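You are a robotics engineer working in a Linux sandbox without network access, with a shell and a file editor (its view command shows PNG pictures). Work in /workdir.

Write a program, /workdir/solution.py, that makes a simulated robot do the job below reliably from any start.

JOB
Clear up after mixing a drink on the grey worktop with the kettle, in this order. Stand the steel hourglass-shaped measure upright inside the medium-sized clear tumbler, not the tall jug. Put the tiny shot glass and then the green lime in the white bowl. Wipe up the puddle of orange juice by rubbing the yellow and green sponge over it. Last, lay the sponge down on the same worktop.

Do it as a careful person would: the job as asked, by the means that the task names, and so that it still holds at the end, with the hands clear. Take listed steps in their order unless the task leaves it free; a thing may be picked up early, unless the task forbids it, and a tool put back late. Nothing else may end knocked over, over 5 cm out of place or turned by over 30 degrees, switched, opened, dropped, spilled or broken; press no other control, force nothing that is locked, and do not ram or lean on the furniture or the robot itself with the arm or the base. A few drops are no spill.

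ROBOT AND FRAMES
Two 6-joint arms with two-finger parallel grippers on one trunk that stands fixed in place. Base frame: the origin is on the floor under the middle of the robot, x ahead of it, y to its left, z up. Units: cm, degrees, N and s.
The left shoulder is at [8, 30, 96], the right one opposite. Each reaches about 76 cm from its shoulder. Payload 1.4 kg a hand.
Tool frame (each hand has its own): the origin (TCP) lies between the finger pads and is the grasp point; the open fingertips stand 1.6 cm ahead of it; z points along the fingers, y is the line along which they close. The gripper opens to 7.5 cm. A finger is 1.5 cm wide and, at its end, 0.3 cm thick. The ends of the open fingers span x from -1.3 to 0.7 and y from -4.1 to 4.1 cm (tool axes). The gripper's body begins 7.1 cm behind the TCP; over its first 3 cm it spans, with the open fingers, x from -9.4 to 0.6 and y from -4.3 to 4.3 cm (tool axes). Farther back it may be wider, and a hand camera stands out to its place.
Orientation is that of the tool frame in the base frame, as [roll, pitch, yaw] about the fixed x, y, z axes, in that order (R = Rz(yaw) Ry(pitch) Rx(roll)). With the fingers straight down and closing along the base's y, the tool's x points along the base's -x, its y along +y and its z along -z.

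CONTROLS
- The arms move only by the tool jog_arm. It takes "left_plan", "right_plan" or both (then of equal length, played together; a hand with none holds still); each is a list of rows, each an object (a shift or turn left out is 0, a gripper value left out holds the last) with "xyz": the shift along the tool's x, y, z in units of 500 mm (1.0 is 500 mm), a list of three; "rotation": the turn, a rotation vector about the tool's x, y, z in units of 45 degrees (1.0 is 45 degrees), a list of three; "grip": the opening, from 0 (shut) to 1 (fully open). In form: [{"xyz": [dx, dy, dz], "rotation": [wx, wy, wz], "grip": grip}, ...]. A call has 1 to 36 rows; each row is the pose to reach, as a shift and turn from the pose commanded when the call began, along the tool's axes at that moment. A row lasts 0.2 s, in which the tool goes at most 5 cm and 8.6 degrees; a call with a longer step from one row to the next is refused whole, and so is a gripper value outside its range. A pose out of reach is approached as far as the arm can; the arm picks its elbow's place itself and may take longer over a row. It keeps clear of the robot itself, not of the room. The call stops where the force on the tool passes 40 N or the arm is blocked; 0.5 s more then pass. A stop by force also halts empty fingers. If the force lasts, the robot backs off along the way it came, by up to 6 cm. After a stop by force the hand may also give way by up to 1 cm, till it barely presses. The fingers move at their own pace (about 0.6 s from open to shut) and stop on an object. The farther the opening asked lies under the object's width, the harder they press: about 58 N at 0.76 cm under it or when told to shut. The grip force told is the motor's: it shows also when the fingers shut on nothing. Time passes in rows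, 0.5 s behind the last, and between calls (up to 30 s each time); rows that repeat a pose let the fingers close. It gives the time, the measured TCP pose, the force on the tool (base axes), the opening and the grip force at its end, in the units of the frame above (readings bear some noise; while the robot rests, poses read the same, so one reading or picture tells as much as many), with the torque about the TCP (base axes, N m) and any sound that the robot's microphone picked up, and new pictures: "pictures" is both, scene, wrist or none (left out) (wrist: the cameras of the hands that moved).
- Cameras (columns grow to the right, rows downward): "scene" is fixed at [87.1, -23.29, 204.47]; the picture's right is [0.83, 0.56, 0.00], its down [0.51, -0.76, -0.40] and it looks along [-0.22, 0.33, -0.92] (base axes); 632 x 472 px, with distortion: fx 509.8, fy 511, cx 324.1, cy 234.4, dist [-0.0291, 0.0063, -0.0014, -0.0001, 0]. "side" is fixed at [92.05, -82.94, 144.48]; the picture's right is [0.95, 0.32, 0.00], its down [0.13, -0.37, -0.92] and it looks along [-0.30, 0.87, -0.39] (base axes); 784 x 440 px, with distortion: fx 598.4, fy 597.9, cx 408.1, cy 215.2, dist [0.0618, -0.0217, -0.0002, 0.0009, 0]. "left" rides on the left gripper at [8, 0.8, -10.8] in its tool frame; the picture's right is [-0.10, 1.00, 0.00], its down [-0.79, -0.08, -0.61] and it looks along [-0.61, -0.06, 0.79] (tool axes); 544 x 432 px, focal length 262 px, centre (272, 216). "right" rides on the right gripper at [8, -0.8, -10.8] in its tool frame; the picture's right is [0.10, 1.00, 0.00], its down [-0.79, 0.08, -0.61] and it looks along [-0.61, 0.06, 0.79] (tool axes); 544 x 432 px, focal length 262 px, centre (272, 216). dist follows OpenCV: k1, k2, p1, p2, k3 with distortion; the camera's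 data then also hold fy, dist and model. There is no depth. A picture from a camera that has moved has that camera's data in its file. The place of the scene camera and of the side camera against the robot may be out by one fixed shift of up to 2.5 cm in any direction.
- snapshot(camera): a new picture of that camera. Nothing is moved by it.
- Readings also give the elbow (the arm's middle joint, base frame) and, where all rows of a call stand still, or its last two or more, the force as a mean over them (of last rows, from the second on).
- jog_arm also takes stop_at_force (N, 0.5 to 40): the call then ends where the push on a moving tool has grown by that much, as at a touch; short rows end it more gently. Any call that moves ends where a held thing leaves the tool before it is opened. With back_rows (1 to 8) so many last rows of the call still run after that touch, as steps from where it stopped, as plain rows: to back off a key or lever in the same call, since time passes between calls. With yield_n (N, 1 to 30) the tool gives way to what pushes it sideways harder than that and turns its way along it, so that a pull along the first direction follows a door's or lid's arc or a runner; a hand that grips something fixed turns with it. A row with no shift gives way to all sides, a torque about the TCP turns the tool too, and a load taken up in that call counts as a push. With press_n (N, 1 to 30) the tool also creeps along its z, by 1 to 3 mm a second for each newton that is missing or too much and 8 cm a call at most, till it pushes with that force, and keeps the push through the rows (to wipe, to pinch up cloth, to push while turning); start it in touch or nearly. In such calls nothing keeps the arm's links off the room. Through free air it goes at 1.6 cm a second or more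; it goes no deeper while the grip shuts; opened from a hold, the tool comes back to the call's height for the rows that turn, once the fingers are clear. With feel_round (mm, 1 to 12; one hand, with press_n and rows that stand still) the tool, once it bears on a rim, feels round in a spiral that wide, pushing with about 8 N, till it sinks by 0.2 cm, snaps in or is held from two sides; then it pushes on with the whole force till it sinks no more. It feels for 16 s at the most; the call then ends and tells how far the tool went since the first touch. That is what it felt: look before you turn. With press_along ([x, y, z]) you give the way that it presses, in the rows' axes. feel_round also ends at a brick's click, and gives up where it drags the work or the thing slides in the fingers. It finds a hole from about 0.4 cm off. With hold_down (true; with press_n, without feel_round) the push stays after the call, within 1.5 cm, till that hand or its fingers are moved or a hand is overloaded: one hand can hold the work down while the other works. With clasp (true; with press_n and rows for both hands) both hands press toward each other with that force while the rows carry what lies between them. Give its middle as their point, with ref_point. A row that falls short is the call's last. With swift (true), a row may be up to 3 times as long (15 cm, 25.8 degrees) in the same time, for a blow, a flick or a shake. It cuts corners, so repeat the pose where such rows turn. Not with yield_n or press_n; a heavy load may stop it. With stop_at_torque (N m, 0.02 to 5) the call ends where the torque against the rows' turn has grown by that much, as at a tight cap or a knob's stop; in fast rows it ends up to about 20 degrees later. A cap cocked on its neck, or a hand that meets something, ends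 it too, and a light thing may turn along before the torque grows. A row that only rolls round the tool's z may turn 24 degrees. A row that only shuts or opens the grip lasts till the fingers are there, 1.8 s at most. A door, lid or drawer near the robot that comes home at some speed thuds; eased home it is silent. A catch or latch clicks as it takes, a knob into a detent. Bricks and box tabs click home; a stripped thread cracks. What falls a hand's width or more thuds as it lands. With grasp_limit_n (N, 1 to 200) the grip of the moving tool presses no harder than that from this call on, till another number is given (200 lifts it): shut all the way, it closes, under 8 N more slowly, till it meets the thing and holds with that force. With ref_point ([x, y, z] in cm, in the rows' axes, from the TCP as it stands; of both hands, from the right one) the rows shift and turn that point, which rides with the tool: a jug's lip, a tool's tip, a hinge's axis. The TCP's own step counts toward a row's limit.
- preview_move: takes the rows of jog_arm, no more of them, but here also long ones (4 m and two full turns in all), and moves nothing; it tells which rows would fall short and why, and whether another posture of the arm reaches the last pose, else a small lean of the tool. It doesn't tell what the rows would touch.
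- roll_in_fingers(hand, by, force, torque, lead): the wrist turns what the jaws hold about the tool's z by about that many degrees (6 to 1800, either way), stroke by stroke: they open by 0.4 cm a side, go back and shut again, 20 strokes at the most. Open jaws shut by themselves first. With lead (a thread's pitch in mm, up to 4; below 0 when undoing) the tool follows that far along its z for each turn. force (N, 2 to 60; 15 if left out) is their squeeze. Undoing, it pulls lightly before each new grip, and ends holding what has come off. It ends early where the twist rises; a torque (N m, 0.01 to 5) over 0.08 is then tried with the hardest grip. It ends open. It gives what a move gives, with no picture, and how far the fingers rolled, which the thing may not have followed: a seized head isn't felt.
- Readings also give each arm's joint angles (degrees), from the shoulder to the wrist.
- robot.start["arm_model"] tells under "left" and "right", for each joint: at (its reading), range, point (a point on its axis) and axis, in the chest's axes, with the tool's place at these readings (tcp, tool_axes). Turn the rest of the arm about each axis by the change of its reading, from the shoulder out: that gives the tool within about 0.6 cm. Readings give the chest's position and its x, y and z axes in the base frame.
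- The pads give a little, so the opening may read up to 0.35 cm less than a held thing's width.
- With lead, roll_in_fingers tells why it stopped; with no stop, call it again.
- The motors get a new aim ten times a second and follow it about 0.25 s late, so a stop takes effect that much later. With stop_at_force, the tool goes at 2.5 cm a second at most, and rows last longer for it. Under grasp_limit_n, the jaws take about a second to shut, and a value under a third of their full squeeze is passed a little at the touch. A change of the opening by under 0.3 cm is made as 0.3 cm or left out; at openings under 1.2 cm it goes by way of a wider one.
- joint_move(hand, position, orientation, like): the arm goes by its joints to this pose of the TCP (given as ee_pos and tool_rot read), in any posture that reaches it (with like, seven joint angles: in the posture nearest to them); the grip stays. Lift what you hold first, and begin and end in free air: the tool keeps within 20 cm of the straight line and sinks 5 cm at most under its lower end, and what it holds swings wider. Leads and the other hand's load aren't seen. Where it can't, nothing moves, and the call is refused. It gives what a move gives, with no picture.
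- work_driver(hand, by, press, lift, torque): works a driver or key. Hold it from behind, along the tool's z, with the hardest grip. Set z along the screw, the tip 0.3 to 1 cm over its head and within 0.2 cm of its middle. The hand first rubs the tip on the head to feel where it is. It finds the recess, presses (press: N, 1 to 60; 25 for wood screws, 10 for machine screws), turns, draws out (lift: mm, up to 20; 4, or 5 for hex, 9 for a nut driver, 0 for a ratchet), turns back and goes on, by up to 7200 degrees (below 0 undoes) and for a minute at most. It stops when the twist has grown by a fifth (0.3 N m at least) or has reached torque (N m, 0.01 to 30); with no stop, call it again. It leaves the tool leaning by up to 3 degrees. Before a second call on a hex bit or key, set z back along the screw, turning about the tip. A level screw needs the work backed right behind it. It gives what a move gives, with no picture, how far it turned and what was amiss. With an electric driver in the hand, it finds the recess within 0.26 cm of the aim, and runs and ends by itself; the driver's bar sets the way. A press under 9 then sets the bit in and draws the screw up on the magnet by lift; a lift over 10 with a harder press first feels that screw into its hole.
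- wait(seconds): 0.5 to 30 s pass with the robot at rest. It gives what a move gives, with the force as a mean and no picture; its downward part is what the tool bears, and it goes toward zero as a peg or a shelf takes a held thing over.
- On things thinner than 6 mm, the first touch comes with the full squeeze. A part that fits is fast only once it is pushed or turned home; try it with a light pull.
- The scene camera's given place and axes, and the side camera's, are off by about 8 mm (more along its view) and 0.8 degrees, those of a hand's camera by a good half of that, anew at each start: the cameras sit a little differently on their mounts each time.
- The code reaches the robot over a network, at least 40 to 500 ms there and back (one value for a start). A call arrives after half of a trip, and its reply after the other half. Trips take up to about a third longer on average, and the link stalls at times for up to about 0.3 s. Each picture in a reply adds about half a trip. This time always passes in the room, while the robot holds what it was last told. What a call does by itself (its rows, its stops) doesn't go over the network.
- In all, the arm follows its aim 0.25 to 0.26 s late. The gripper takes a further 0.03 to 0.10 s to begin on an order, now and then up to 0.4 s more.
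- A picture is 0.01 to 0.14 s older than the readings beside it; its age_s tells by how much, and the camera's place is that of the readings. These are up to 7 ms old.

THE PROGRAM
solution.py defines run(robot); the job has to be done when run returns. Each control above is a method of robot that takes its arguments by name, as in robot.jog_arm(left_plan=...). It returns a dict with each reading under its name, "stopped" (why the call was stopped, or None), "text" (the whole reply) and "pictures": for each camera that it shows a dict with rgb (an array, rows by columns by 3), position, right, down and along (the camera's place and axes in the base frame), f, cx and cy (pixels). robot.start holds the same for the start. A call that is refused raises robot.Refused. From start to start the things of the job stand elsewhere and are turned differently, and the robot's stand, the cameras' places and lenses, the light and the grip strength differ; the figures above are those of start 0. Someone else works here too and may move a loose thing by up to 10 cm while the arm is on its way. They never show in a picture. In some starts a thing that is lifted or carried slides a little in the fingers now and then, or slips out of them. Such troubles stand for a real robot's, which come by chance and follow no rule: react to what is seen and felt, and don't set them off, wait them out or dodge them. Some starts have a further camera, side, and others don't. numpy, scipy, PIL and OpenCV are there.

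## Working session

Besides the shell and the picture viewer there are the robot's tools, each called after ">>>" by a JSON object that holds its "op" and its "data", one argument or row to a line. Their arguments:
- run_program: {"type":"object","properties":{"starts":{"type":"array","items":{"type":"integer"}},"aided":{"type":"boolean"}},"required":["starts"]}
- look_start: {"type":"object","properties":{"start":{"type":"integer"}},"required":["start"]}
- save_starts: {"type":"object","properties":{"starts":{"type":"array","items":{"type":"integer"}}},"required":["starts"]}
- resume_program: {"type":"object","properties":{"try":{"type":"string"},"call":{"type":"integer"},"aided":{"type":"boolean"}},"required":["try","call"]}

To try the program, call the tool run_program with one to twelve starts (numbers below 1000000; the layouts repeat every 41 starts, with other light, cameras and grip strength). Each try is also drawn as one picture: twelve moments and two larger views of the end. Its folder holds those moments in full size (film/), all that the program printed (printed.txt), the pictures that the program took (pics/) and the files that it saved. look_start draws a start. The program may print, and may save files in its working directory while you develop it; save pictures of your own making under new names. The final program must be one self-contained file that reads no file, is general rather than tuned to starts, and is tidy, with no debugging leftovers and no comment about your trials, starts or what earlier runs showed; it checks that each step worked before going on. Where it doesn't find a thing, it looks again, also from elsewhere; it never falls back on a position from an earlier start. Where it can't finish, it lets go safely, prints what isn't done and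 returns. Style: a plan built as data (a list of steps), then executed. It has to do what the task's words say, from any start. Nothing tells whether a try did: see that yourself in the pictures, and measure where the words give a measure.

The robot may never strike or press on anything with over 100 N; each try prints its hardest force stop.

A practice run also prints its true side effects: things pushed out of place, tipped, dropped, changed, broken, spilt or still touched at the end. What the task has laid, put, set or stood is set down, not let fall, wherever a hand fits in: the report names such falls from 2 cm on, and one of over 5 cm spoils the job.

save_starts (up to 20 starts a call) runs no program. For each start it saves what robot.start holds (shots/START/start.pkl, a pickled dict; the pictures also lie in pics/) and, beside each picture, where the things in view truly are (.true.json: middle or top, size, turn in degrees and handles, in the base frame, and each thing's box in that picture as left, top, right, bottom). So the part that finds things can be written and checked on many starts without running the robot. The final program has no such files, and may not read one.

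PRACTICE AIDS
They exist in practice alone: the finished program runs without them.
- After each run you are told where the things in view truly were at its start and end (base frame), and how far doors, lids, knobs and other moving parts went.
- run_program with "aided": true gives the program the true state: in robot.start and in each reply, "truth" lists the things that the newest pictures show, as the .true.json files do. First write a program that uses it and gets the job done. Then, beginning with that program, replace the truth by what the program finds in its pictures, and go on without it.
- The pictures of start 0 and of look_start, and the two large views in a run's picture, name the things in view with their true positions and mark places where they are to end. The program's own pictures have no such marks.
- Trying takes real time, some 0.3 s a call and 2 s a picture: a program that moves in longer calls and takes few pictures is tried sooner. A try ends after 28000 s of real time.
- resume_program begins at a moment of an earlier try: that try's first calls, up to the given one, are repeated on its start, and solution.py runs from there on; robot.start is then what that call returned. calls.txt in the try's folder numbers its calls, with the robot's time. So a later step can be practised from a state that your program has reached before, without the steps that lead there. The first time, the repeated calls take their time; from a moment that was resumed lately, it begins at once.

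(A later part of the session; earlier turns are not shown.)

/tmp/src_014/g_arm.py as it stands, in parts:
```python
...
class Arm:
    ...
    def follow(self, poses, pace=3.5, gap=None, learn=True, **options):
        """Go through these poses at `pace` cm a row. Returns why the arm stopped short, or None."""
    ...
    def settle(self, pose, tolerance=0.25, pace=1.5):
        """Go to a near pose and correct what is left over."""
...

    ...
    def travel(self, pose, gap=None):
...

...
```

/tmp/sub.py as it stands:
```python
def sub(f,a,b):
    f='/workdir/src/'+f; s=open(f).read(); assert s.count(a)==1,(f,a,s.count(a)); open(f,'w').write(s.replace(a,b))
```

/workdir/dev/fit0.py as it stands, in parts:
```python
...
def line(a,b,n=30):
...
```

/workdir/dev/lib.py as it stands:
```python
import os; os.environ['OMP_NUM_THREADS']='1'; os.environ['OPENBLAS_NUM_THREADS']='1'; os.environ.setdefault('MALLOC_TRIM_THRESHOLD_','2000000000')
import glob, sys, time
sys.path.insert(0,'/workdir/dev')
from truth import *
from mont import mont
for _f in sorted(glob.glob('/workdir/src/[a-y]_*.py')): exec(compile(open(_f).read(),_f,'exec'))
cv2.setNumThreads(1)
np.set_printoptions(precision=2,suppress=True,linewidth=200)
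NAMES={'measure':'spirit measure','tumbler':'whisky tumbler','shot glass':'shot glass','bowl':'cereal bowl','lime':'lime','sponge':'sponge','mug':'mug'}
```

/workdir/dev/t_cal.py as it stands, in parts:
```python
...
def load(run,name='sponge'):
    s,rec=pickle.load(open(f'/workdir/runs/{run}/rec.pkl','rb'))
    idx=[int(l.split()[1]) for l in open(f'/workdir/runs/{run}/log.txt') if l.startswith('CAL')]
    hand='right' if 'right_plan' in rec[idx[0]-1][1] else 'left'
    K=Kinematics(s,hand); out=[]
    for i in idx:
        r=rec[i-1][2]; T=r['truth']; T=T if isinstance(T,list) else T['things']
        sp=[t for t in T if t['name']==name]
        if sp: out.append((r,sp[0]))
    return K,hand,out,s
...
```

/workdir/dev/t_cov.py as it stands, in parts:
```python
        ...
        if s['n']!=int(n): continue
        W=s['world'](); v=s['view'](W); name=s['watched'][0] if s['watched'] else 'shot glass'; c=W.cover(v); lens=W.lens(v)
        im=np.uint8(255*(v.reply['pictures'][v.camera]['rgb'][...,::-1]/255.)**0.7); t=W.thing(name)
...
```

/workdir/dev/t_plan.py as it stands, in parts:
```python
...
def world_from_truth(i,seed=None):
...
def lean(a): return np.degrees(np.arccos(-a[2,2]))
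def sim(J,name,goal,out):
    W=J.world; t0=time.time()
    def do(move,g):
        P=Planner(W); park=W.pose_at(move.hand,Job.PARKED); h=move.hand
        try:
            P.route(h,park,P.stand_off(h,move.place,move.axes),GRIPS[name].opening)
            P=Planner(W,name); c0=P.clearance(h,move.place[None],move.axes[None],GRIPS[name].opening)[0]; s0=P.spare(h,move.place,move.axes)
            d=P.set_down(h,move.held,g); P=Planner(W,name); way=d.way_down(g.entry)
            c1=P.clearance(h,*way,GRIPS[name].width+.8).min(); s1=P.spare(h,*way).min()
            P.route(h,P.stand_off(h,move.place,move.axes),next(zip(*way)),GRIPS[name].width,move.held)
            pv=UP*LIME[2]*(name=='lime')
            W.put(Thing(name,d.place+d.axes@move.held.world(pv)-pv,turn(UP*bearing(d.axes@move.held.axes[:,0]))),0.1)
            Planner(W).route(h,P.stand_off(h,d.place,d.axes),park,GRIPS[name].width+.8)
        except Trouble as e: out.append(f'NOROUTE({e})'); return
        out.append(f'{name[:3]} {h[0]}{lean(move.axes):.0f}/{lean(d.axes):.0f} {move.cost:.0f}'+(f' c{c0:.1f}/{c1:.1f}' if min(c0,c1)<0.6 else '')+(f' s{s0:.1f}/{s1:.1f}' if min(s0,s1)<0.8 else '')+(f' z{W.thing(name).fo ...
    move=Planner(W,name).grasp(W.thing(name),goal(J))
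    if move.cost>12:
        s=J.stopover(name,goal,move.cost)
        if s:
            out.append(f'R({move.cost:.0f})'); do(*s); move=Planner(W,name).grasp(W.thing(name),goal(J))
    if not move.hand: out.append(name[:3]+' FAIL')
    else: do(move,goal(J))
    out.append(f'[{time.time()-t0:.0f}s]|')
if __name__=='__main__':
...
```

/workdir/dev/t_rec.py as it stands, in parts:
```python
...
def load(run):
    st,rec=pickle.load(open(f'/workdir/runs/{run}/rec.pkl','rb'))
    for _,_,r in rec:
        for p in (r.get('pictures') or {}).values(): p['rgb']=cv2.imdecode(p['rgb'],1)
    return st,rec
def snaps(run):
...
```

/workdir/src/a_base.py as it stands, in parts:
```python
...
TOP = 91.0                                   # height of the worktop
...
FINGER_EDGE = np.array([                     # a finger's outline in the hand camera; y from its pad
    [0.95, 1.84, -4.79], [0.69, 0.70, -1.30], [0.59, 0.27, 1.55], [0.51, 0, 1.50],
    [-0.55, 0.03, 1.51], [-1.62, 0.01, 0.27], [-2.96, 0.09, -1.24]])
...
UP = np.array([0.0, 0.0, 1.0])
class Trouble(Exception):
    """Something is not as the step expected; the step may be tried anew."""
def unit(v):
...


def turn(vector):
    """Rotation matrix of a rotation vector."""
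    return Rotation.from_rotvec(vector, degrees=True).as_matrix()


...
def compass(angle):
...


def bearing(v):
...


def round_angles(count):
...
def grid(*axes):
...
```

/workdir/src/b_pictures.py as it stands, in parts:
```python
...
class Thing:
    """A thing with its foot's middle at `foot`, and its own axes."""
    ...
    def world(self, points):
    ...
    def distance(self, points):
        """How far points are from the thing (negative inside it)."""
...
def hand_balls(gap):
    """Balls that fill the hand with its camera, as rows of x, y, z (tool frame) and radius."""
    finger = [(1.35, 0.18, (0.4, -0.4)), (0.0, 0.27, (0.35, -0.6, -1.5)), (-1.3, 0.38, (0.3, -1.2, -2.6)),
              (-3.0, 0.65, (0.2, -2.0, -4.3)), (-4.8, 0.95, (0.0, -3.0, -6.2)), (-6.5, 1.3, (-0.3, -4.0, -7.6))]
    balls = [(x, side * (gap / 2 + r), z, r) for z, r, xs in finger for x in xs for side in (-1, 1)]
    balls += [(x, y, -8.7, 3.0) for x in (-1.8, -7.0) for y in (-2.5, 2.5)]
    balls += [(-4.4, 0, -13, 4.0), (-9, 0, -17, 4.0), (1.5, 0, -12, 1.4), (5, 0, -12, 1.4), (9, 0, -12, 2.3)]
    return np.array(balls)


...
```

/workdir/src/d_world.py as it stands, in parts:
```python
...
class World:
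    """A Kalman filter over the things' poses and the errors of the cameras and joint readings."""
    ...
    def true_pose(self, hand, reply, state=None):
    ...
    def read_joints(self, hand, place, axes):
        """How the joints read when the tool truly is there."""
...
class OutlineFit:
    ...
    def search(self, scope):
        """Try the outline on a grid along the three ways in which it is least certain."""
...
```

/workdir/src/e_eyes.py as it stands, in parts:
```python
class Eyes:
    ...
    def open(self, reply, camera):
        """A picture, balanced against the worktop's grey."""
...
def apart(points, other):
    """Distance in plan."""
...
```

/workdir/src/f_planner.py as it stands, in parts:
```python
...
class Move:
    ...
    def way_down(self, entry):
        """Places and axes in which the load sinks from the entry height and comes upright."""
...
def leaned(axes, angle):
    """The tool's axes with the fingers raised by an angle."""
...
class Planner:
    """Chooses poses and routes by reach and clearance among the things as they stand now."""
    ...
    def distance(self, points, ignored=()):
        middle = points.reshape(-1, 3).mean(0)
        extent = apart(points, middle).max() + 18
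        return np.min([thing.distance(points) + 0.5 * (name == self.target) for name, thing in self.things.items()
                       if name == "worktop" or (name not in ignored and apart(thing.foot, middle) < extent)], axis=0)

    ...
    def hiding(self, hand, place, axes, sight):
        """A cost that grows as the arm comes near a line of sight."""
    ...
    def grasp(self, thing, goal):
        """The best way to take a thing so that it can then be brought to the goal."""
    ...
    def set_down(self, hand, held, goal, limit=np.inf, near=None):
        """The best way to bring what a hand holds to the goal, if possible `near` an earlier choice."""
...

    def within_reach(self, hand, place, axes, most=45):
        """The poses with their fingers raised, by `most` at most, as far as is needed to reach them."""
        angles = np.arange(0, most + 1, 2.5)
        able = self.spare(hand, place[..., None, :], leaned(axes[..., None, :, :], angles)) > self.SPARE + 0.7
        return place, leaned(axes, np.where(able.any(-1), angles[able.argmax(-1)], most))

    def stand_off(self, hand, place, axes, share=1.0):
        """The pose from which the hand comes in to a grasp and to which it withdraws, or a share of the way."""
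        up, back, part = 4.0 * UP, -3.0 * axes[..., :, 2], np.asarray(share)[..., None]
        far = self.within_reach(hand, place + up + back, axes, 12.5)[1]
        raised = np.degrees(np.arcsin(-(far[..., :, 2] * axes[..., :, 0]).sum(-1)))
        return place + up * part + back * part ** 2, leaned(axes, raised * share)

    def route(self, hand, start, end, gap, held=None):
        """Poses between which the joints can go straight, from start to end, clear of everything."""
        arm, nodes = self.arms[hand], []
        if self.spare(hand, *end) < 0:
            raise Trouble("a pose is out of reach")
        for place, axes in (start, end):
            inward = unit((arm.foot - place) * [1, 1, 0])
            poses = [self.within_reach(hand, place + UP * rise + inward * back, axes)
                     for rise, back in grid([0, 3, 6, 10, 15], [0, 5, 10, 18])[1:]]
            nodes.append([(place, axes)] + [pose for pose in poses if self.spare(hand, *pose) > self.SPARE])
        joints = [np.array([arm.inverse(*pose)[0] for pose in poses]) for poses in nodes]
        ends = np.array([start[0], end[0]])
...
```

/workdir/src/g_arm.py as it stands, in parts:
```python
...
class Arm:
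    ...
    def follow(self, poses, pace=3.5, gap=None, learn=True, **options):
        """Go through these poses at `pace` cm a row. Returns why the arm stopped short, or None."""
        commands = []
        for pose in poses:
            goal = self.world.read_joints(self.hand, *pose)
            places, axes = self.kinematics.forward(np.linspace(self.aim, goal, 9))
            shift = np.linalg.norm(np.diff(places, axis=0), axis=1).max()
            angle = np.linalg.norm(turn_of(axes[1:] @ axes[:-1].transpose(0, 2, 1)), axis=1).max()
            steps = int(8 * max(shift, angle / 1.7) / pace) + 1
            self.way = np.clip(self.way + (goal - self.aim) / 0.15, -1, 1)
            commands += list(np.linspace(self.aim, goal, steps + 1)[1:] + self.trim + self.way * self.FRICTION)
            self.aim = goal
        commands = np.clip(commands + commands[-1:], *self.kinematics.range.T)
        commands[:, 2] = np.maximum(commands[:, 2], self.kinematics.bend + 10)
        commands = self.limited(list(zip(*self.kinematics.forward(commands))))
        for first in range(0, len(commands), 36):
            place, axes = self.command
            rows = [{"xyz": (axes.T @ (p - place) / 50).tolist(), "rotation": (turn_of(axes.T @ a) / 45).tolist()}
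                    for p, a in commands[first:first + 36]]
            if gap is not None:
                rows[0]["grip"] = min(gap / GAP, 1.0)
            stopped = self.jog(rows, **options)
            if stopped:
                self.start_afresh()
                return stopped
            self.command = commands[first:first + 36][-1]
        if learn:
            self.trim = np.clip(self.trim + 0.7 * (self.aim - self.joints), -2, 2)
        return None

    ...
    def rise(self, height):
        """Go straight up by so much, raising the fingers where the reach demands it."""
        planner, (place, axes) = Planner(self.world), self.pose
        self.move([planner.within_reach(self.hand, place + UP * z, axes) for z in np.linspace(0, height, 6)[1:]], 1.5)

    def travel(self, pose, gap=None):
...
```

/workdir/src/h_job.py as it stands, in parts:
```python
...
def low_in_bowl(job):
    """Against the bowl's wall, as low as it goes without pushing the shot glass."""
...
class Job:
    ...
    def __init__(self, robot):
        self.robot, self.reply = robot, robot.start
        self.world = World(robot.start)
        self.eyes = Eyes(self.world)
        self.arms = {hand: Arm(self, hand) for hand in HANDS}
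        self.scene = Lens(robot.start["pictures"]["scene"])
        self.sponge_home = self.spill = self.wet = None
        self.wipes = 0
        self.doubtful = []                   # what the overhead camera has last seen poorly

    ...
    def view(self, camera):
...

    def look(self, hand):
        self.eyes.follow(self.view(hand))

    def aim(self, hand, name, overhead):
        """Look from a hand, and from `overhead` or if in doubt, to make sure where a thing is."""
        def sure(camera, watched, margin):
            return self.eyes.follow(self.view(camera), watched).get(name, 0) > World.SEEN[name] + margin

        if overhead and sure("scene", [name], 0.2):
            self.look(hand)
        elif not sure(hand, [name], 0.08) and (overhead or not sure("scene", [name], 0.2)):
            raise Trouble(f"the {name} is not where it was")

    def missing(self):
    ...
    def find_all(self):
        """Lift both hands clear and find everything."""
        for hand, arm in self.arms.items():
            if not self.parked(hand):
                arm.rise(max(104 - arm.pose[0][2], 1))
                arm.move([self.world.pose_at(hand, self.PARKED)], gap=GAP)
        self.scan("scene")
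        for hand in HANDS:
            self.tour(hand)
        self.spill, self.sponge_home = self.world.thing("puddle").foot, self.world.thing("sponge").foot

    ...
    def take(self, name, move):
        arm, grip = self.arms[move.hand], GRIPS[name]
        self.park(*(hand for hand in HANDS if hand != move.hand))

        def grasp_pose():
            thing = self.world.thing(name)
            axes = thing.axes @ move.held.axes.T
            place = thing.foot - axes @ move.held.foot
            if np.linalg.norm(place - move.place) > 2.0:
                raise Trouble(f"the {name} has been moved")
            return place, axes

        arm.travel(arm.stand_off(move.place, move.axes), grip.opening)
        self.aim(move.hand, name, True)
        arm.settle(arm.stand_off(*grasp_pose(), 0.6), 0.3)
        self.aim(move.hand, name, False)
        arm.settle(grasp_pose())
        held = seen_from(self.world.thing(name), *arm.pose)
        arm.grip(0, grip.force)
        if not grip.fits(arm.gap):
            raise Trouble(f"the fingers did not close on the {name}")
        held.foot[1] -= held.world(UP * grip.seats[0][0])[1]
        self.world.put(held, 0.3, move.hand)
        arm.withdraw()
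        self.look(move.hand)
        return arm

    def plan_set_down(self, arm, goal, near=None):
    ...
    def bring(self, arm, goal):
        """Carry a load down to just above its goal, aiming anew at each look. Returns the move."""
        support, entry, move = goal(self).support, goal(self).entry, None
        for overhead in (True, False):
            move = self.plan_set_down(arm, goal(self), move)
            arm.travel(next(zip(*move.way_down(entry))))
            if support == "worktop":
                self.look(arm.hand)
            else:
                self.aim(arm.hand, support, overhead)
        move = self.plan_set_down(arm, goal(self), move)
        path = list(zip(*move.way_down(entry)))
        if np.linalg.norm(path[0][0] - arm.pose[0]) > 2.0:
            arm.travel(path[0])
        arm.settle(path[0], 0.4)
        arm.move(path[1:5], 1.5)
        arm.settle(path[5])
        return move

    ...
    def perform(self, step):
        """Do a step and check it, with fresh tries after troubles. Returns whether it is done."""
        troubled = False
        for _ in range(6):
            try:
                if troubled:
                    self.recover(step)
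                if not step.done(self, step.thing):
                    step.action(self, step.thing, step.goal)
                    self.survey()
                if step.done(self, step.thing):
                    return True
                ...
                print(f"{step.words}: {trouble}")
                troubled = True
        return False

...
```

```bash
cp -r /workdir/src /tmp/src_015; cd /tmp && python3 - <<'E'
from sub import sub
sub('a_base.py','''    """Rotation matrix of a rotation vector."""
    return Rotation.from_rotvec(vector, degrees=True).as_matrix()
''','''    """Rotation matrices of rotation vectors."""
    return Rotation.from_rotvec(np.reshape(vector, (-1, 3)), degrees=True).as_matrix().reshape(np.shape(vector) + (3,))
''')
sub('b_pictures.py','''    balls = [(x, side * (gap / 2 + r), z, r) for z, r, xs in finger for x in xs for side in (-1, 1)]
''','''    balls = [(x, side * (gap / 2 + r), z, r) for z, r, xs in finger for x in xs for side in (-1, 1)]
    balls += [(x - 0.3, side * (gap / 2 + y - 0.3), z, 0.35) for side in (-1, 1)
              for x, y, z in np.linspace(FINGER_EDGE[1], FINGER_EDGE[0], 6, endpoint=False).tolist() + [[1, 2, -5.3], [1, 2.3, -6]]]
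''')
sub('f_planner.py','''    def within_reach(self, hand, place, axes, most=45):
        """The poses with their fingers raised, by `most` at most, as far as is needed to reach them."""
        angles = np.arange(0, most + 1, 2.5)
        able = self.spare(hand, place[..., None, :], leaned(axes[..., None, :, :], angles)) > self.SPARE + 0.7
        return place, leaned(axes, np.where(able.any(-1), angles[able.argmax(-1)], most))

    def stand_off(self, hand, place, axes, share=1.0):
        """The pose from which the hand comes in to a grasp and to which it withdraws, or a share of the way."""
        up, back, part = 4.0 * UP, -3.0 * axes[..., :, 2], np.asarray(share)[..., None]
        far = self.within_reach(hand, place + up + back, axes, 12.5)[1]
        raised = np.degrees(np.arcsin(-(far[..., :, 2] * axes[..., :, 0]).sum(-1)))
        return place + up * part + back * part ** 2, leaned(axes, raised * share)

    def route(self, hand, start, end, gap, held=None):
        """Poses between which the joints can go straight, from start to end, clear of everything."""
        arm, nodes = self.arms[hand], []
        if self.spare(hand, *end) < 0:
            raise Trouble("a pose is out of reach")
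        for place, axes in (start, end):
            inward = unit((arm.foot - place) * [1, 1, 0])
            poses = [self.within_reach(hand, place + UP * rise + inward * back, axes)
                     for rise, back in grid([0, 3, 6, 10, 15], [0, 5, 10, 18])[1:]]
            nodes.append([(place, axes)] + [pose for pose in poses if self.spare(hand, *pose) > self.SPARE])
        joints''','''    def raising(self, hand, place, axes, most):
        """The least turn in the arm's plane, of `most` at most, that brings each pose well within reach."""
        arm, angles = self.arms[hand], np.arange(0, most + 1, 2.5)
        across = unit(np.cross(place + axes @ arm.wrist - arm.foot, UP))
        raised = turn(across[..., None, :] * angles[:, None]) @ axes[..., None, :, :]
        spare = np.minimum(self.spare(hand, place[..., None, :], raised), self.SPARE + 0.7)
        return across * angles[spare.argmax(-1)][..., None]

    def retreats(self, hand, place, axes, rises=(0, 3, 6, 10, 15), backs=(0, 5, 10, 18)):
        """The pose itself, then the reachable ones so far above and behind it."""
        places = place + grid(rises, backs)[1:] @ [UP, unit((self.arms[hand].foot - place) * [1, 1, 0])]
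        turned = turn(self.raising(hand, places, axes, 45)) @ axes
        able = self.spare(hand, places, turned) > 0.5 * self.SPARE
        return [(place, axes)] + list(zip(places[able], turned[able]))

    def stand_off(self, hand, place, axes, share=1.0):
        """The pose from which the hand comes in to a grasp and to which it withdraws, or a share of the way."""
        up, back, part = 4.0 * UP, -3.0 * axes[..., :, 2], np.asarray(share)[..., None]
        return place + up * part + back * part ** 2, turn(part * self.raising(hand, place + up + back, axes, 12.5)) @ axes

    def step_back(self, hand, pose, gap, sight):
        """A near and free pose in which the arm leaves a line of sight open."""
        places, axes = (np.array(part) for part in zip(*self.retreats(hand, *pose)))
        lengths = np.linalg.norm(places - pose[0], axis=1)
        costs = self.costs(hand, places, axes, gap) + self.hiding(hand, places, axes, sight) + abs(lengths - 11) / 3
        return places[costs.argmin()], axes[costs.argmin()]

    def route(self, hand, start, end, gap, held=None):
        """Poses between which the joints can go straight, from start to end, clear of everything."""
        if self.spare(hand, *end) < 0:
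            raise Trouble("a pose is out of reach")
        arm, nodes = self.arms[hand], [self.retreats(hand, *pose) for pose in (start, end)]
        joints''')
sub('g_arm.py','''        commands = []
        for pose in poses:
            goal = self.world.read_joints(self.hand, *pose)
''','''        goals, commands = [self.world.read_joints(self.hand, *pose) for pose in poses], []
        if abs(goals - np.clip(goals, *self.kinematics.range.T)).max() > 6:
            raise Trouble(f"the {self.hand} arm cannot take that posture")
        for goal in goals:
''')
sub('g_arm.py','''        planner, (place, axes) = Planner(self.world), self.pose
        self.move([planner.within_reach(self.hand, place + UP * z, axes) for z in np.linspace(0, height, 6)[1:]], 1.5)
''','''        self.move(Planner(self.world).retreats(self.hand, *self.pose, np.linspace(0, height, 6), [0]), 1.5)
''')
sub('h_job.py','''    def aim(self, hand, name, overhead):
        """Look from a hand, and from `overhead` or if in doubt, to make sure where a thing is."""
        def sure(camera, watched, margin):
            return self.eyes.follow(self.view(camera), watched).get(name, 0) > World.SEEN[name] + margin

        if overhead and sure("scene", [name], 0.2):
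            self.look(hand)
        elif not sure(hand, [name], 0.08) and (overhead or not sure("scene", [name], 0.2)):
            raise Trouble(f"the {name} is not where it was")
''','''    def in_place(self, hand, name):
        """Whether the overhead camera or a hand's camera shows a thing where it is expected."""
        far, near = self.look("scene"), self.look(hand)
        for other in self.LOOSE:
            if other != name and self.troubles == 0 and far.get(other, 1) < 0.1 and other not in self.doubtful:
                raise Trouble(f"the {other} is not where it was")
        return near.get(name, 0) > 0.4 or far.get(name, 0) > 0.55

    def make_sure(self, arm, name):
        """Check that a thing has not been moved, from a step back if the hand is in the way."""
        if self.in_place(arm.hand, name):
            return
        pose, thing = arm.pose, self.world.thing(name)
        sight = np.array([thing.world(UP * thing.height), self.scene.place])
        arm.travel(Planner(self.world).step_back(arm.hand, pose, arm.gap, sight))
        if not self.in_place(arm.hand, name) and self.troubles < 3:
            raise Trouble(f"the {name} is not where it was")
        arm.travel(pose)
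''')
sub('h_job.py','''    def look(self, hand):
        self.eyes.follow(self.view(hand))
''','''    def look(self, camera):
        return self.eyes.follow(self.view(camera))
''')
sub('h_job.py','''        self.wipes = 0
''','''        self.wipes = self.troubles = 0
''')
sub('h_job.py','''                arm.rise(max(104 - arm.pose[0][2], 1))
''','''                arm.move([(arm.pose[0] - [3.5, 0, 0], arm.pose[1])], 0.8)
                arm.rise(max(TOP + 13 - arm.pose[0][2], 1))
''')
sub('h_job.py','''        self.aim(move.hand, name, True)
        arm.settle(arm.stand_off(*grasp_pose(), 0.6), 0.3)
        self.aim(move.hand, name, False)
''','''        self.make_sure(arm, name)
        arm.settle(arm.stand_off(*grasp_pose(), 0.6), 0.3)
        self.look(move.hand)
''')
sub('h_job.py','''        support, entry, move = goal(self).support, goal(self).entry, None
        for overhead in (True, False):
            move = self.plan_set_down(arm, goal(self), move)
            arm.travel(next(zip(*move.way_down(entry))))
            if support == "worktop":
                self.look(arm.hand)
            else:
                self.aim(arm.hand, support, overhead)
''','''        entry, move = goal(self).entry, None
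        for check in (lambda: self.make_sure(arm, goal(self).support), lambda: self.look(arm.hand)):
            move = self.plan_set_down(arm, goal(self), move)
            arm.travel(next(zip(*move.way_down(entry))))
            check()
''')
sub('h_job.py','''        troubled = False
        for _ in range(6):''','''        troubled, self.troubles = False, 0
        for _ in range(7):''')
sub('h_job.py','''                troubled = True
''','''                troubled, self.troubles = True, self.troubles + 1
''')
E
cd /workdir && sed -n '/^def hand_balls/,/^def hand_hulls/p' src/b_pictures.py; cat /workdir/runs/015_start46/log.txt | sed -n 22,60p | cut -c1-160
```

```text
def hand_balls(gap):
    """Balls that fill the hand with its camera, as rows of x, y, z (tool frame) and radius."""
    finger = [(1.35, 0.18, (0.4, -0.4)), (0.0, 0.27, (0.35, -0.6, -1.5)), (-1.3, 0.38, (0.3, -1.2, -2.6)),
              (-3.0, 0.65, (0.2, -2.0, -4.3)), (-4.8, 0.95, (0.0, -3.0, -6.2)), (-6.5, 1.3, (-0.3, -4.0, -7.6))]
    balls = [(x, side * (gap / 2 + r), z, r) for z, r, xs in finger for x in xs for side in (-1, 1)]
    balls += [(x - 0.3, side * (gap / 2 + y - 0.3), z, 0.35) for side in (-1, 1)
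              for x, y, z in np.linspace(FINGER_EDGE[1], FINGER_EDGE[0], 6, endpoint=False).tolist() + [[1, 2, -5.3], [1, 2.3, -6]]]
    balls += [(x, y, -8.7, 3.0) for x in (-1.8, -7.0) for y in (-2.5, 2.5)]
    balls += [(-4.4, 0, -13, 4.0), (-9, 0, -17, 4.0), (1.5, 0, -12, 1.4), (5, 0, -12, 1.4), (9, 0, -12, 2.3)]
    return np.array(balls)


def hand_hulls(gap):
 17 t48 l to [56.7 30.8 104.6] L72 err [-1.9 0.6 -4.8] mm [0.0 0.8 0.4] F [-0.3 -0.3 2.0] gap 6.39 
  #8 scene pud74 lim76 spo73 bow68 wor81 tum87 sho75 mea76 
  #9 left lim68 wor45 mea43 tum57  J[0.1 -1.3 1.6 0.3 -0.1 -0.3]
 20 t52 l to [58.6 30.9 102.5] L72 err [1.8 -0.1 0.6] mm [0.1 0.0 0.2] F [-4.0 0.2 -0.6] gap 6.39 
  #10 left lim68 wor44 tum67 mea62  J[0.1 -1.4 1.5 0.3 -0.1 -0.2]
 22 t55 l to [59.6 30.9 99.7] L73 err [1.1 0.4 0.3] mm [-0.1 -0.4 0.2] F [2.7 -0.4 2.5] gap 6.39 
 23 grip 35 {'grip': 0.0} gaps 4.25 7.5 32.6 0.1 
 24 t59 l to [56.8 30.9 104.6] L72 err [-1.9 -1.7 -4.5] mm [-0.4 0.8 -0.5] F [4.3 0.2 0.5] gap 4.25 
  #11 left mea57 lim69 wor52 tum57  J[-0.0 -1.5 1.4 0.3 -0.1 -0.2] held [7.9 0.0 3.6][-53.8 -0.1 -19.7]
== set_down  
 26 t64 l to [74.7 19.0 110.2] L84 err [-0.7 -0.6 1.3] mm [0.2 0.2 -0.1] F [-8.8 1.7 -2.6] gap 4.25 
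  #12 scene pud73 spo74 bow66 wor82 sho75 tum87 
  #13 left mea71  J[-0.0 -1.6 1.3 0.3 -0.1 -0.2] held [8.1 0.0 3.5][-53.9 -0.1 -19.4]
 29 t68 l to [74.7 18.9 110.3] L84 err [0.0 -0.8 -3.6] mm [-0.1 0.3 -0.3] F [9.2 -0.2 1.5] gap 4.25 
  #14 left mea71  J[-0.0 -1.6 1.3 0.3 -0.1 -0.2] held [8.0 0.0 3.5][-53.7 -0.1 -19.9]
  #15 scene pud73 spo74 bow66 wor82 sho75 tum88 
!! TROUBLE the measure cannot be brought to the tumbler
== recover 
 32 t72 l to [74.7 18.8 110.7] L84 err [-0.6 -1.3 3.8] mm [-0.1 -0.1 -0.2] F [-4.9 -0.3 -2.8] gap 4.25 
== make_way  
 33 t76 l to [54.9 29.4 102.8] L70 err [-1.0 0.5 -2.7] mm [0.2 -0.1 0.5] F [3.6 -0.9 0.7] gap 4.25 
== survey
  #16 scene pud73 wor82 lim76 spo74 bow66 tum86 sho75 
== set_down  
 35 t79 l to [54.9 29.4 102.8] L69 err [-1.4 -0.1 0.3] mm [-0.1 0.2 -0.2] F [-2.1 0.0 -2.6] gap 4.25 
  #17 left mea66 lim68 bow83 wor48 tum77 sho61  J[0.0 -1.6 1.3 0.3 -0.1 -0.3] held [8.2 0.0 3.3][-54.1 -0.1 -18.9]
 37 t82 l to [55.0 29.4 102.8] L71 err [-0.3 0.0 0.4] mm [-0.1 0.0 0.1] F [2.9 -0.6 0.4] gap 4.25 
  #18 left mea66 lim67 wor51 tum74 sho57  J[0.1 -1.6 1.3 0.4 -0.2 -0.3] held [8.1 0.0 3.3][-54.0 -0.1 -19.1]
 39 t84 l to [55.0 29.4 102.8] L71 err [-0.4 0.4 0.1] mm [-0.1 -0.1 0.3] F [0.2 0.2 -1.7] gap 4.25 
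 40 t86 l to [55.0 29.4 100.8] L70 err [-0.6 0.2 -1.4] mm [0.1 -0.0 0.1] F [1.1 -0.8 1.4] gap 4.25 
 41 t87 l to [55.0 29.4 100.3] L70 err [0.3 0.2 0.2] mm [0.1 -0.0 0.1] F [-0.1 0.4 1.6] gap 4.25 
 42 t88 l to [55.0 29.4 99.8] L70 err [0.1 0.5 -0.2] mm [0.1 -0.0 0.1] F [-0.8 0.4 3.0] gap 4.25 
 43 grip  {'grip': 0.6666666666666666} gaps 5.05 7.5 0.0 0.0 
 44 t92 l to [52.2 29.4 104.7] L72 err [2.3 -1.0 6.8] mm [0.1 -1.2 -0.2] F [1.7 0.0 -0.9] gap 5.05 
== take measure 
 45 t94 l to [52.4 29.4 104.2] L75 err [0.2 -0.3 1.8] mm [0.1 -0.1 -0.3] F [3.5 -1.7 2.0] gap 6.35 
  #19 scene pud73 lim76 spo74 bow65 wor82 tum86 sho74 mea73  mea>[55.4 29.5 91.0]
  #20 left lim69 bow85 wor46 mea65 tum75 sho60  J[0.1 -1.6 1.3 0.5 -0.3 -0.2]
 48 t97 l to [54.2 29.5 102.1] L75 err [-1.1 0.5 -2.3] mm [0.1 0.1 -0.1] F [-0.4 -0.2 2.5] gap 6.35 
```

```bash
cd /workdir/dev && export MALLOC_TRIM_THRESHOLD_=2000000000 MALLOC_MMAP_THRESHOLD_=2000000000; (SEED=1 python3 t_plan.py 1 3 5 7 9 11 13 15 17 19 22 24 26 28 30 32 34 36 38 > /tmp/p1.txt & SEED=1 python3 t_plan.py 2 4 6 8 10 12 14 16 18 20 23 25 27 29 31 33 35 37 39 > /tmp/p2.txt; wait); sort -n /tmp/p1.txt /tmp/p2.txt
```

```text
1 mea l35/35 1 c4.2/0.6 [1s]| sho l52/52 2 [1s]| lim l30/30 3 c1.1/0.1 s12.6/0.7 z4.5 [2s]| spo l35/35 1 [0s]|
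2 mea l45/45 2 c4.5/0.6 [1s]| sho r60/60 3 [1s]| lim r45/30 6 c1.1/0.2 z4.5 [1s]| spo r30/30 2 [1s]|
3 mea l35/35 1 c2.9/0.6 [1s]| sho l57/57 3 [1s]| lim r40/40 5 c1.8/-0.2 z4.5 [2s]| spo r35/35 1 [0s]|
4 mea l35/35 1 c6.3/0.6 [1s]| sho l55/55 2 [1s]| lim r35/35 3 c1.1/-0.1 z4.5 [2s]| spo l40/40 1 [1s]|
5 mea l72/76 9 [1s]| sho l63/67 8 [1s]| R(19) lim l45/30 2 lim r60/60 10 c1.8/-0.2 s6.8/0.7 z5.3 [36s]| spo r50/50 2 [1s]|
6 mea l45/45 2 c6.3/0.6 [1s]| sho r45/45 0 [1s]| lim r45/30 4 c1.2/0.2 z4.5 [2s]| spo r35/35 1 [0s]|
7 mea l35/35 1 c4.8/0.6 [1s]| sho l45/49 9 c0.5/1.7 s5.1/0.6 [1s]| lim l45/60 6 c1.8/0.4 s9.8/0.7 z4.5 [3s]| spo r35/35 1 [0s]|
8 mea r68/72 6 [2s]| sho r55/55 2 [1s]| lim r35/35 4 c1.1/-0.1 z4.5 [2s]| spo r35/35 1 [0s]|
9 mea l72/76 7 [1s]| sho r65/65 8 [1s]| lim l45/60 8 c1.8/-0.2 z4.9 [3s]| spo l50/50 2 [1s]|
10 mea l40/40 2 c4.9/0.6 [1s]| sho l57/61 5 [1s]| lim r45/45 6 c1.2/0.3 z4.9 [5s]| spo l50/50 2 [1s]|
11 mea l50/50 3 c3.6/0.6 [1s]| sho r55/55 1 [1s]| lim l35/50 6 c1.1/-0.4 z4.5 [3s]| spo r35/35 1 [0s]|
12 mea l45/45 2 c3.2/0.6 [1s]| sho r55/55 1 [1s]| lim r30/30 2 c1.1/0.1 z4.5 [1s]| spo l50/50 2 [1s]|
13 mea l68/68 5 c1.8/0.5 [1s]| sho r45/45 0 [1s]| lim r30/30 2 c1.1/0.2 z4.5 [1s]| spo r25/25 3 [1s]|
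14 mea l45/45 2 c6.4/0.6 [1s]| sho l57/57 2 [1s]| lim l40/40 5 c1.8/-0.2 z4.5 [3s]| spo l35/35 2 [1s]|
15 mea l50/50 2 c5.0/0.6 [1s]| sho r45/45 1 [1s]| lim r45/30 5 c1.2/0.2 z4.5 [2s]| spo r30/30 2 [1s]|
16 mea l75/79 8 [1s]| sho l63/67 8 [1s]| lim r61/61 12 c1.5/-0.2 s2.9/0.6 z5.3 [4s]| spo r45/45 2 [1s]|
17 mea l60/60 3 c1.8/0.5 s11.3/0.8 [1s]| sho r45/45 0 [1s]| lim r30/30 2 c1.1/0.2 z4.5 [1s]| spo r35/35 2 [0s]|
18 mea l60/60 3 c2.0/0.5 [1s]| sho r57/57 3 c1.1/0.5 [1s]| lim r50/50 8 c1.7/-0.3 s1.4/0.8 z4.5 [2s]| spo r40/40 1 [1s]|
19 mea l63/63 4 c5.2/0.6 [1s]| sho r52/52 1 [1s]| lim r25/25 3 c1.1/0.4 z4.5 [2s]| spo r35/35 1 [0s]|
20 mea l50/50 2 c4.5/0.6 [1s]| sho r50/50 1 [1s]| lim r40/25 2 c1.2/0.4 z4.5 [1s]| spo r40/40 2 [1s]|
22 mea l40/40 2 c6.3/0.6 [1s]| sho l55/55 3 [1s]| lim l40/55 6 c1.8/-0.2 z4.9 [2s]| spo r35/35 1 [0s]|
23 mea l63/63 3 c3.1/0.6 [1s]| sho r45/45 1 [1s]| lim l45/60 7 c1.8/-0.2 s16.2/0.6 z4.9 [3s]| spo r25/25 3 [1s]|
24 mea l63/63 3 c3.1/0.6 [1s]| sho r55/55 1 [1s]| lim r35/35 3 c1.1/-0.1 z4.5 [1s]| spo r35/35 1 [0s]|
25 mea l45/45 2 c4.3/0.6 [1s]| sho r55/55 1 [1s]| lim r50/35 5 c1.1/-0.1 z4.5 [2s]| spo r25/25 2 [1s]|
26 mea l52/52 3 c3.9/0.5 [1s]| sho r50/50 1 [1s]| lim r40/25 2 c1.2/0.4 z4.5 [1s]| spo r35/35 1 [0s]|
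27 mea l55/55 3 c1.8/0.5 s14.3/0.7 [1s]| sho r50/50 1 [1s]| lim r30/30 2 c1.1/0.2 z4.5 [1s]| spo r30/30 2 [1s]|
28 mea l63/63 3 c3.1/0.6 [1s]| sho r50/50 1 [1s]| lim r45/30 3 c1.2/0.2 z4.5 [2s]| spo l45/45 1 [1s]|
29 mea l63/63 3 c3.1/0.6 [1s]| sho r55/55 2 [1s]| lim l50/50 5 c1.3/-0.4 s8.3/0.7 z4.5 [3s]| spo r35/35 1 [0s]|
30 mea l65/65 4 c2.4/0.5 [1s]| sho r55/55 1 [1s]| lim r35/35 6 c1.1/-0.1 s2.4/0.7 z4.9 [3s]| spo r35/35 2 [0s]|
31 mea l55/55 3 c2.2/0.5 [1s]| sho l52/52 2 [1s]| lim r45/30 3 c1.2/0.1 z4.5 [1s]| spo r35/35 1 [0s]|
32 mea l65/65 4 c2.4/0.5 [1s]| sho r45/45 1 [1s]| lim r25/25 2 c1.1/0.3 z4.5 [1s]| spo r35/35 1 [0s]|
33 mea l30/30 1 [1s]| sho l55/55 3 [1s]| lim r50/35 5 c1.7/0.2 z4.5 [2s]| spo r35/35 2 [0s]|
34 mea l72/76 7 [1s]| sho r52/52 1 [1s]| lim r35/35 3 c1.1/-0.1 z4.5 [1s]| spo r30/30 3 [1s]|
35 mea l65/65 4 c1.5/0.5 [1s]| sho r45/45 1 [1s]| lim r40/25 3 c1.2/0.4 z4.5 [1s]| spo r35/35 1 [0s]|
36 mea l57/57 3 c6.0/0.5 [1s]| sho r55/55 1 [1s]| lim r35/35 4 c1.1/-0.1 z4.5 [2s]| spo r35/35 1 [0s]|
37 mea l65/69 5 [1s]| sho r52/52 2 [1s]| lim r35/35 4 c1.1/-0.0 z4.9 [2s]| spo r35/35 1 [0s]|
38 mea l40/40 2 c1.5/0.6 [1s]| sho l55/55 3 c1.5/0.4 [1s]| lim r45/30 5 c1.2/0.2 z4.9 [3s]| spo r35/35 1 [0s]|
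39 mea l40/40 2 c3.6/0.6 [1s]| sho l55/55 2 [1s]| lim r35/35 3 c1.1/-0.1 z4.5 [1s]| spo r35/35 2 [1s]|
```

```bash
cd /workdir/dev && cat > t_lime.py <<'E'
from t_rec import *
for run in sorted(p.split('/')[-1] for a in sys.argv[1:] for p in glob.glob(f'/workdir/runs/{a}_*')):
    S=[s for s in snaps(run) if 'lime' in s['holders'] and s['camera']!='scene']
    if not S: continue
    s=S[-1]; W=s['world'](); h=s['holders']['lime']
    st,rec=pickle.load(open(f'/workdir/runs/{run}/rec.pkl','rb'))
    i=next((i for i,(n,k,r) in enumerate(rec) if r['time']>s['time'] and 'xyz' not in k.get(h+'_plan',[{'xyz':0}])[0]),None)
    if i is None: continue
    r=rec[i-1][2]; p,a=W.true_pose(h,r); L=W.load(h); bowl,glass=W.thing('bowl'),W.thing('shot glass')
    b=hand_balls(4.2); pts=p+b[:,:3]@a.T; d=bowl.distance(pts)-b[:,3]; k=d.argmin()
    u=unit(np.random.default_rng(0).normal(size=(1500,3))); sk=p+L.world(u*LIME+UP*LIME[2])@a.T; c=p+a@L.world(UP*LIME[2])
    v=c-bowl.foot; line=[l for l in open(f'/workdir/runs/{run}/log.txt') if l.startswith(f'{i:3d} t')][0]
    print(run,f'L{np.degrees(np.arccos(-a[2,2])):.0f} centre h{v[2]:.1f} r{np.hypot(*v[:2]):.1f} ang{(bearing(-v)-bearing(a[:,2])+180)%360-180:.0f} finger-bowl {d.min():.1f} (z{b[k,2]:.1f}) finger-glass {(glass.distance(pts)-b[:,3]).min():.1f} lime-bowl {bowl.distance(sk).min():.1f} lime-glass {glass.distance(sk).min():.1f} apart {apart(c,glass.foot):.1f} glass r{apart(glass.foot,bowl.foot):.1f}',line[line.index('err'):line.index('mm')], 'c in hand',L.world(UP*LIME[2]))
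E
python3 t_lime.py 014 015
```

```text
014_start1 L56 centre h5.1 r3.3 ang-175 finger-bowl 1.0 (z-12.0) finger-glass -0.0 lime-bowl 0.5 lime-glass -0.6 apart 4.5 glass r1.3 err [-0.9 1.3 3.7]  c in hand [-0.   -0.01  0.26]
014_start10 L38 centre h5.1 r4.0 ang35 finger-bowl 0.3 (z-1.9) finger-glass 2.1 lime-bowl -0.2 lime-glass 0.2 apart 5.3 glass r1.4 err [0.3 0.9 3.9]  c in hand [-0.06  0.07  1.9 ]
014_start16 L55 centre h5.9 r3.9 ang5 finger-bowl -0.1 (z-2.5) finger-glass 0.6 lime-bowl 0.3 lime-glass -0.3 apart 4.6 glass r1.3 err [3.1 1.0 1.1]  c in hand [ 0.22 -0.03  0.29]
014_start3 L44 centre h5.8 r4.2 ang13 finger-bowl 0.8 (z-1.3) finger-glass 1.5 lime-bowl -0.2 lime-glass 0.2 apart 5.2 glass r1.7 err [1.3 0.9 4.2]  c in hand [0.52 0.01 1.41]
014_start34 L38 centre h5.8 r3.8 ang5 finger-bowl 0.7 (z-1.9) finger-glass 2.0 lime-bowl 0.2 lime-glass -0.1 apart 5.1 glass r1.3 err [4.2 1.1 5.5]  c in hand [ 0.11 -0.    0.48]
014_start4 L37 centre h4.2 r2.8 ang-11 finger-bowl 1.3 (z-3.6) finger-glass 0.5 lime-bowl 0.2 lime-glass -0.8 apart 4.2 glass r1.6 err [4.0 2.4 -1.1]  c in hand [1.45 0.01 0.25]
014_start7 L47 centre h5.2 r3.8 ang5 finger-bowl 0.3 (z-2.5) finger-glass 1.0 lime-bowl 0.1 lime-glass -0.7 apart 4.4 glass r0.9 err [4.2 -2.0 -0.5]  c in hand [ 0.41 -0.01  0.77]
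014_start8 L40 centre h5.3 r4.0 ang5 finger-bowl 0.2 (z-2.5) finger-glass 1.3 lime-bowl -0.1 lime-glass -0.4 apart 4.6 glass r1.5 err [2.3 0.6 0.7]  c in hand [ 0.01 -0.    0.56]
014_start9 L72 centre h6.5 r4.2 ang157 finger-bowl 0.6 (z-12.0) finger-glass 0.9 lime-bowl 0.1 lime-glass 0.9 apart 5.9 glass r1.7 err [0.5 2.2 3.9]  c in hand [ 0.81 -0.03  0.65]
015_start11 L56 centre h6.5 r3.4 ang53 finger-bowl 0.1 (z-1.9) finger-glass 0.0 lime-bowl 1.0 lime-glass -0.3 apart 4.7 glass r1.4 err [6.5 -5.1 11.1]  c in hand [-0.23  0.    0.27]
015_start13 L34 centre h5.1 r3.4 ang3 finger-bowl 0.5 (z-2.5) finger-glass 2.1 lime-bowl 0.3 lime-glass -0.2 apart 4.9 glass r1.5 err [2.9 -0.0 6.6]  c in hand [-0.13  0.    0.65]
015_start22 L53 centre h6.0 r3.5 ang25 finger-bowl -0.3 (z-2.5) finger-glass 0.5 lime-bowl 0.7 lime-glass -0.2 apart 4.8 glass r1.4 err [4.7 3.1 12.6]  c in hand [-0.31  0.01 -0.01]
015_start30 L48 centre h5.6 r2.8 ang114 finger-bowl 1.4 (z1.4) finger-glass 2.5 lime-bowl 1.3 lime-glass 0.5 apart 5.5 glass r6.8 err [14.4 1.0 22.9]  c in hand [0.12 0.03 0.59]
015_start46 L66 centre h6.1 r3.6 ang56 finger-bowl -0.2 (z-1.3) finger-glass 0.5 lime-bowl 0.8 lime-glass 0.4 apart 5.2 glass r1.7 err [5.4 1.3 16.9]  c in hand [-0.05 -0.    1.06]
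015_start47 L30 centre h4.9 r3.3 ang4 finger-bowl 0.6 (z-3.0) finger-glass 1.3 lime-bowl 0.4 lime-glass -0.4 apart 4.6 glass r1.4 err [4.1 0.4 5.0]  c in hand [-0.24  0.    0.33]
015_start48 L57 centre h4.5 r3.5 ang-175 finger-bowl 0.8 (z1.4) finger-glass -0.3 lime-bowl -0.1 lime-glass -0.2 apart 4.8 glass r1.4 err [-0.9 0.1 -3.3]  c in hand [-0.17 -0.01  0.37]
015_start57 L65 centre h6.2 r3.8 ang45 finger-bowl -0.3 (z-1.3) finger-glass 0.3 lime-bowl 0.4 lime-glass 0.2 apart 5.1 glass r1.7 err [5.0 1.8 15.0]  c in hand [-0.01 -0.    0.88]
```

```bash
cd /tmp && python3 - <<'E'
from sub import sub
sub('f_planner.py','thing.distance(points) + 0.5 * (name == self.target)','thing.distance(points) + 0.25 * (name == self.target)')
E
cd /workdir/dev && cat > t_pair.py <<'E'
from t_plan import *
for i in [int(a) for a in sys.argv[1:]]:
    J=world_from_truth(i,1); W=J.world; out=[]
    W.put(Thing('measure',W.thing('tumbler').foot+UP*1.5,np.eye(3)),0.1)
    b=W.thing('bowl').foot; t0=time.time()
    for a in round_angles(8):
        W.put(Thing('shot glass',b+UP*1.1+1.4*compass(a),np.eye(3)),0.1)
        g=low_in_bowl(J); P=Planner(W,'lime'); m=P.grasp(W.thing('lime'),g)
        if not m.hand: out.append('--'); continue
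        d=P.set_down(m.hand,m.held,g); z=(d.place+d.axes@m.held.world(m.held.pivot))[2]-TOP
        out.append(f'{a:.0f}:{m.hand[0]}{lean(d.axes):.0f} {m.cost:.0f} z{z:.1f}')
    print(i,b[:2].round(0),' | '.join(out),f'{time.time()-t0:.0f}s',flush=True)
E
export MALLOC_TRIM_THRESHOLD_=2000000000 MALLOC_MMAP_THRESHOLD_=2000000000; python3 t_pair.py 5 9 22 7 3 18 > /tmp/p1.txt & python3 t_pair.py 16 11 23 29 14 10 > /tmp/p2.txt; wait; cat /tmp/p1.txt /tmp/p2.txt
```

```text
5 [69. -5.] 0:l60 11 z6.2 | 45:l66 12 z5.5 | 90:l71 17 z7.1 | 135:l75 19 z7.5 | -- | 225:l71 16 z7.1 | 270:l65 11 z5.5 | 315:l65 10 z6.7 8s
9 [69. -5.] 0:l60 10 z6.2 | 45:l65 11 z5.5 | 90:r66 15 z5.5 | 135:r61 17 z5.9 | 180:r71 17 z7.1 | 225:l70 15 z7.1 | 270:l60 10 z4.9 | 315:l65 10 z6.7 23s
22 [60. -5.] 0:l45 7 z5.5 | 45:l46 8 z5.5 | 90:l61 9 z4.9 | 135:l60 5 z4.5 | 180:l61 6 z4.5 | 225:r55 7 z4.5 | 270:l45 7 z5.5 | 315:l45 7 z5.1 18s
7 [60. -5.] 0:r37 7 z4.5 | 45:r35 8 z4.5 | 90:r40 8 z5.5 | 135:l60 6 z4.5 | 180:r51 6 z4.5 | 225:r50 6 z4.5 | 270:l45 8 z5.5 | 315:l50 7 z5.8 34s
3 [60. -4.] 0:r40 6 z5.1 | 45:r40 6 z5.1 | 90:r40 7 z4.9 | 135:r60 7 z4.9 | 180:r60 4 z4.5 | 225:r60 4 z4.5 | 270:r60 7 z4.9 | 315:r40 7 z4.9 23s
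18 [ 69. -15.] 0:r50 9 z5.8 | 45:r46 9 z5.1 | 90:r46 9 z5.5 | 135:r51 12 z5.3 | 180:r61 10 z4.9 | 225:r61 9 z4.5 | 270:r55 11 z4.9 | 315:r50 10 z6.2 15s
16 [68. -6.] 0:l60 10 z6.2 | 45:l65 11 z5.5 | 90:r51 12 z4.9 | 135:r61 14 z5.3 | 180:r61 11 z4.5 | 225:r65 12 z5.5 | 270:l60 11 z4.9 | 315:l60 10 z6.2 32s
11 [59. -5.] 0:l45 7 z5.8 | 45:r36 8 z4.5 | 90:l60 7 z4.9 | 135:l60 5 z4.5 | 180:l60 6 z4.5 | 225:r51 7 z4.5 | 270:l45 7 z5.5 | 315:l45 7 z5.1 25s
23 [ 59. -15.] 0:r30 7 z4.5 | 45:r37 6 z4.5 | 90:r37 6 z4.5 | 135:r45 7 z4.9 | 180:r51 6 z4.5 | 225:r46 5 z4.5 | 270:r51 7 z4.9 | 315:r37 7 z4.5 23s
29 [59. -5.] 0:l45 7 z5.5 | 45:l55 8 z4.9 | 90:l65 8 z5.5 | 135:l60 4 z4.5 | 180:r56 6 z4.5 | 225:r56 6 z4.5 | 270:l45 7 z5.5 | 315:l45 6 z5.1 29s
14 [58. -4.] 0:l40 6 z5.1 | 45:r32 7 z4.5 | 90:l55 6 z4.9 | 135:l60 3 z4.5 | 180:l55 5 z4.9 | 225:r51 6 z4.5 | 270:l40 6 z5.5 | 315:l40 5 z5.1 25s
10 [ 59. -15.] 0:r25 5 z4.5 | 45:r25 5 z4.5 | 90:r32 6 z4.5 | 135:r50 6 z4.9 | 180:r45 4 z4.5 | 225:r40 4 z4.5 | 270:r50 7 z4.9 | 315:r32 5 z4.5 27s
```

```bash
cd /workdir && grep -c "lost its load" runs/*/log.txt | grep -v ":0"; grep -h "TROUBLE" runs/*/log.txt | sed 's/[0-9.]//g' | cut -c1-90 | sort | uniq -c | sort -rn; for f in runs/01[45]_*/log.txt; do python3 - $f <<'E'
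import sys,re,numpy as np
last=None; out=[]
for l in open(sys.argv[1]):
    if l.startswith('== take'): last=None; name=l.split()[2][:3]
    m=re.search(r'#(\d+).*held \[(.*?)\]\[(.*?)\]',l)
    if m:
        f,a=(np.array(x.split(),float) for x in m.groups()[1:])
        if last is not None and name!='lim' and (np.linalg.norm(f-last[0])>0.5 or np.linalg.norm(a-last[1])>4): out.append(f'{name}#{m[1]} d{np.linalg.norm(f-last[0]):.1f} a{np.linalg.norm(a-last[1]):.0f}')
        last=f,a
if out: print(sys.argv[1],out)
E
done
```

```text
     25 !! TROUBLE the shot glass has been moved
     22 !! TROUBLE the tumbler is not where it was
      6 !! TROUBLE the shot glass cannot be reached
      6 !! TROUBLE the measure cannot be reached
      5 !! TROUBLE the right arm was stopped: stopped in row  (right hand): the force on the tool 
      5 !! TROUBLE the lime is not where it was
      5 !! TROUBLE the lime cannot be brought to the bowl
      3 !! TROUBLE the shot glass is not where it was
      3 !! TROUBLE the measure cannot be brought to the tumbler
      2 !! TROUBLE the sponge is not where it was
      2 !! TROUBLE the shot glass cannot be brought to the bowl
      1 !! TROUBLE the right arm was stopped: stopped in row  (right hand): the arm was blocked; t
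      1 !! TROUBLE the measure has been moved
      1 !! TROUBLE the left arm was stopped: out of reach
      1 !! TROUBLE the fingers did not close on the sponge
      1 !! TROUBLE the fingers did not close on the measure
      1 !! TROUBLE the bowl is not where it was
runs/014_start0/log.txt ['mea#15 d0.6 a8']
runs/014_start1/log.txt ['sho#21 d1.4 a6']
runs/014_start3/log.txt ['mea#11 d0.2 a6', 'mea#13 d0.6 a1']
runs/014_start34/log.txt ['mea#15 d0.5 a3']
runs/014_start4/log.txt ['mea#13 d0.4 a9']
runs/014_start6/log.txt ['mea#17 d0.3 a8', 'mea#26 d0.4 a8', 'mea#29 d0.3 a5']
runs/014_start7/log.txt ['mea#13 d0.6 a0', 'sho#19 d0.5 a7', 'sho#20 d0.6 a6', 'sho#25 d1.1 a13', 'sho#27 d1.0 a7', 'sho#33 d1.0 a12', 'sho#50 d0.7 a7']
runs/014_start8/log.txt ['mea#15 d0.5 a4']
runs/014_start9/log.txt ['mea#11 d3.0 a10', 'mea#14 d1.0 a11', 'mea#15 d0.9 a4', 'sho#31 d0.9 a9']
```

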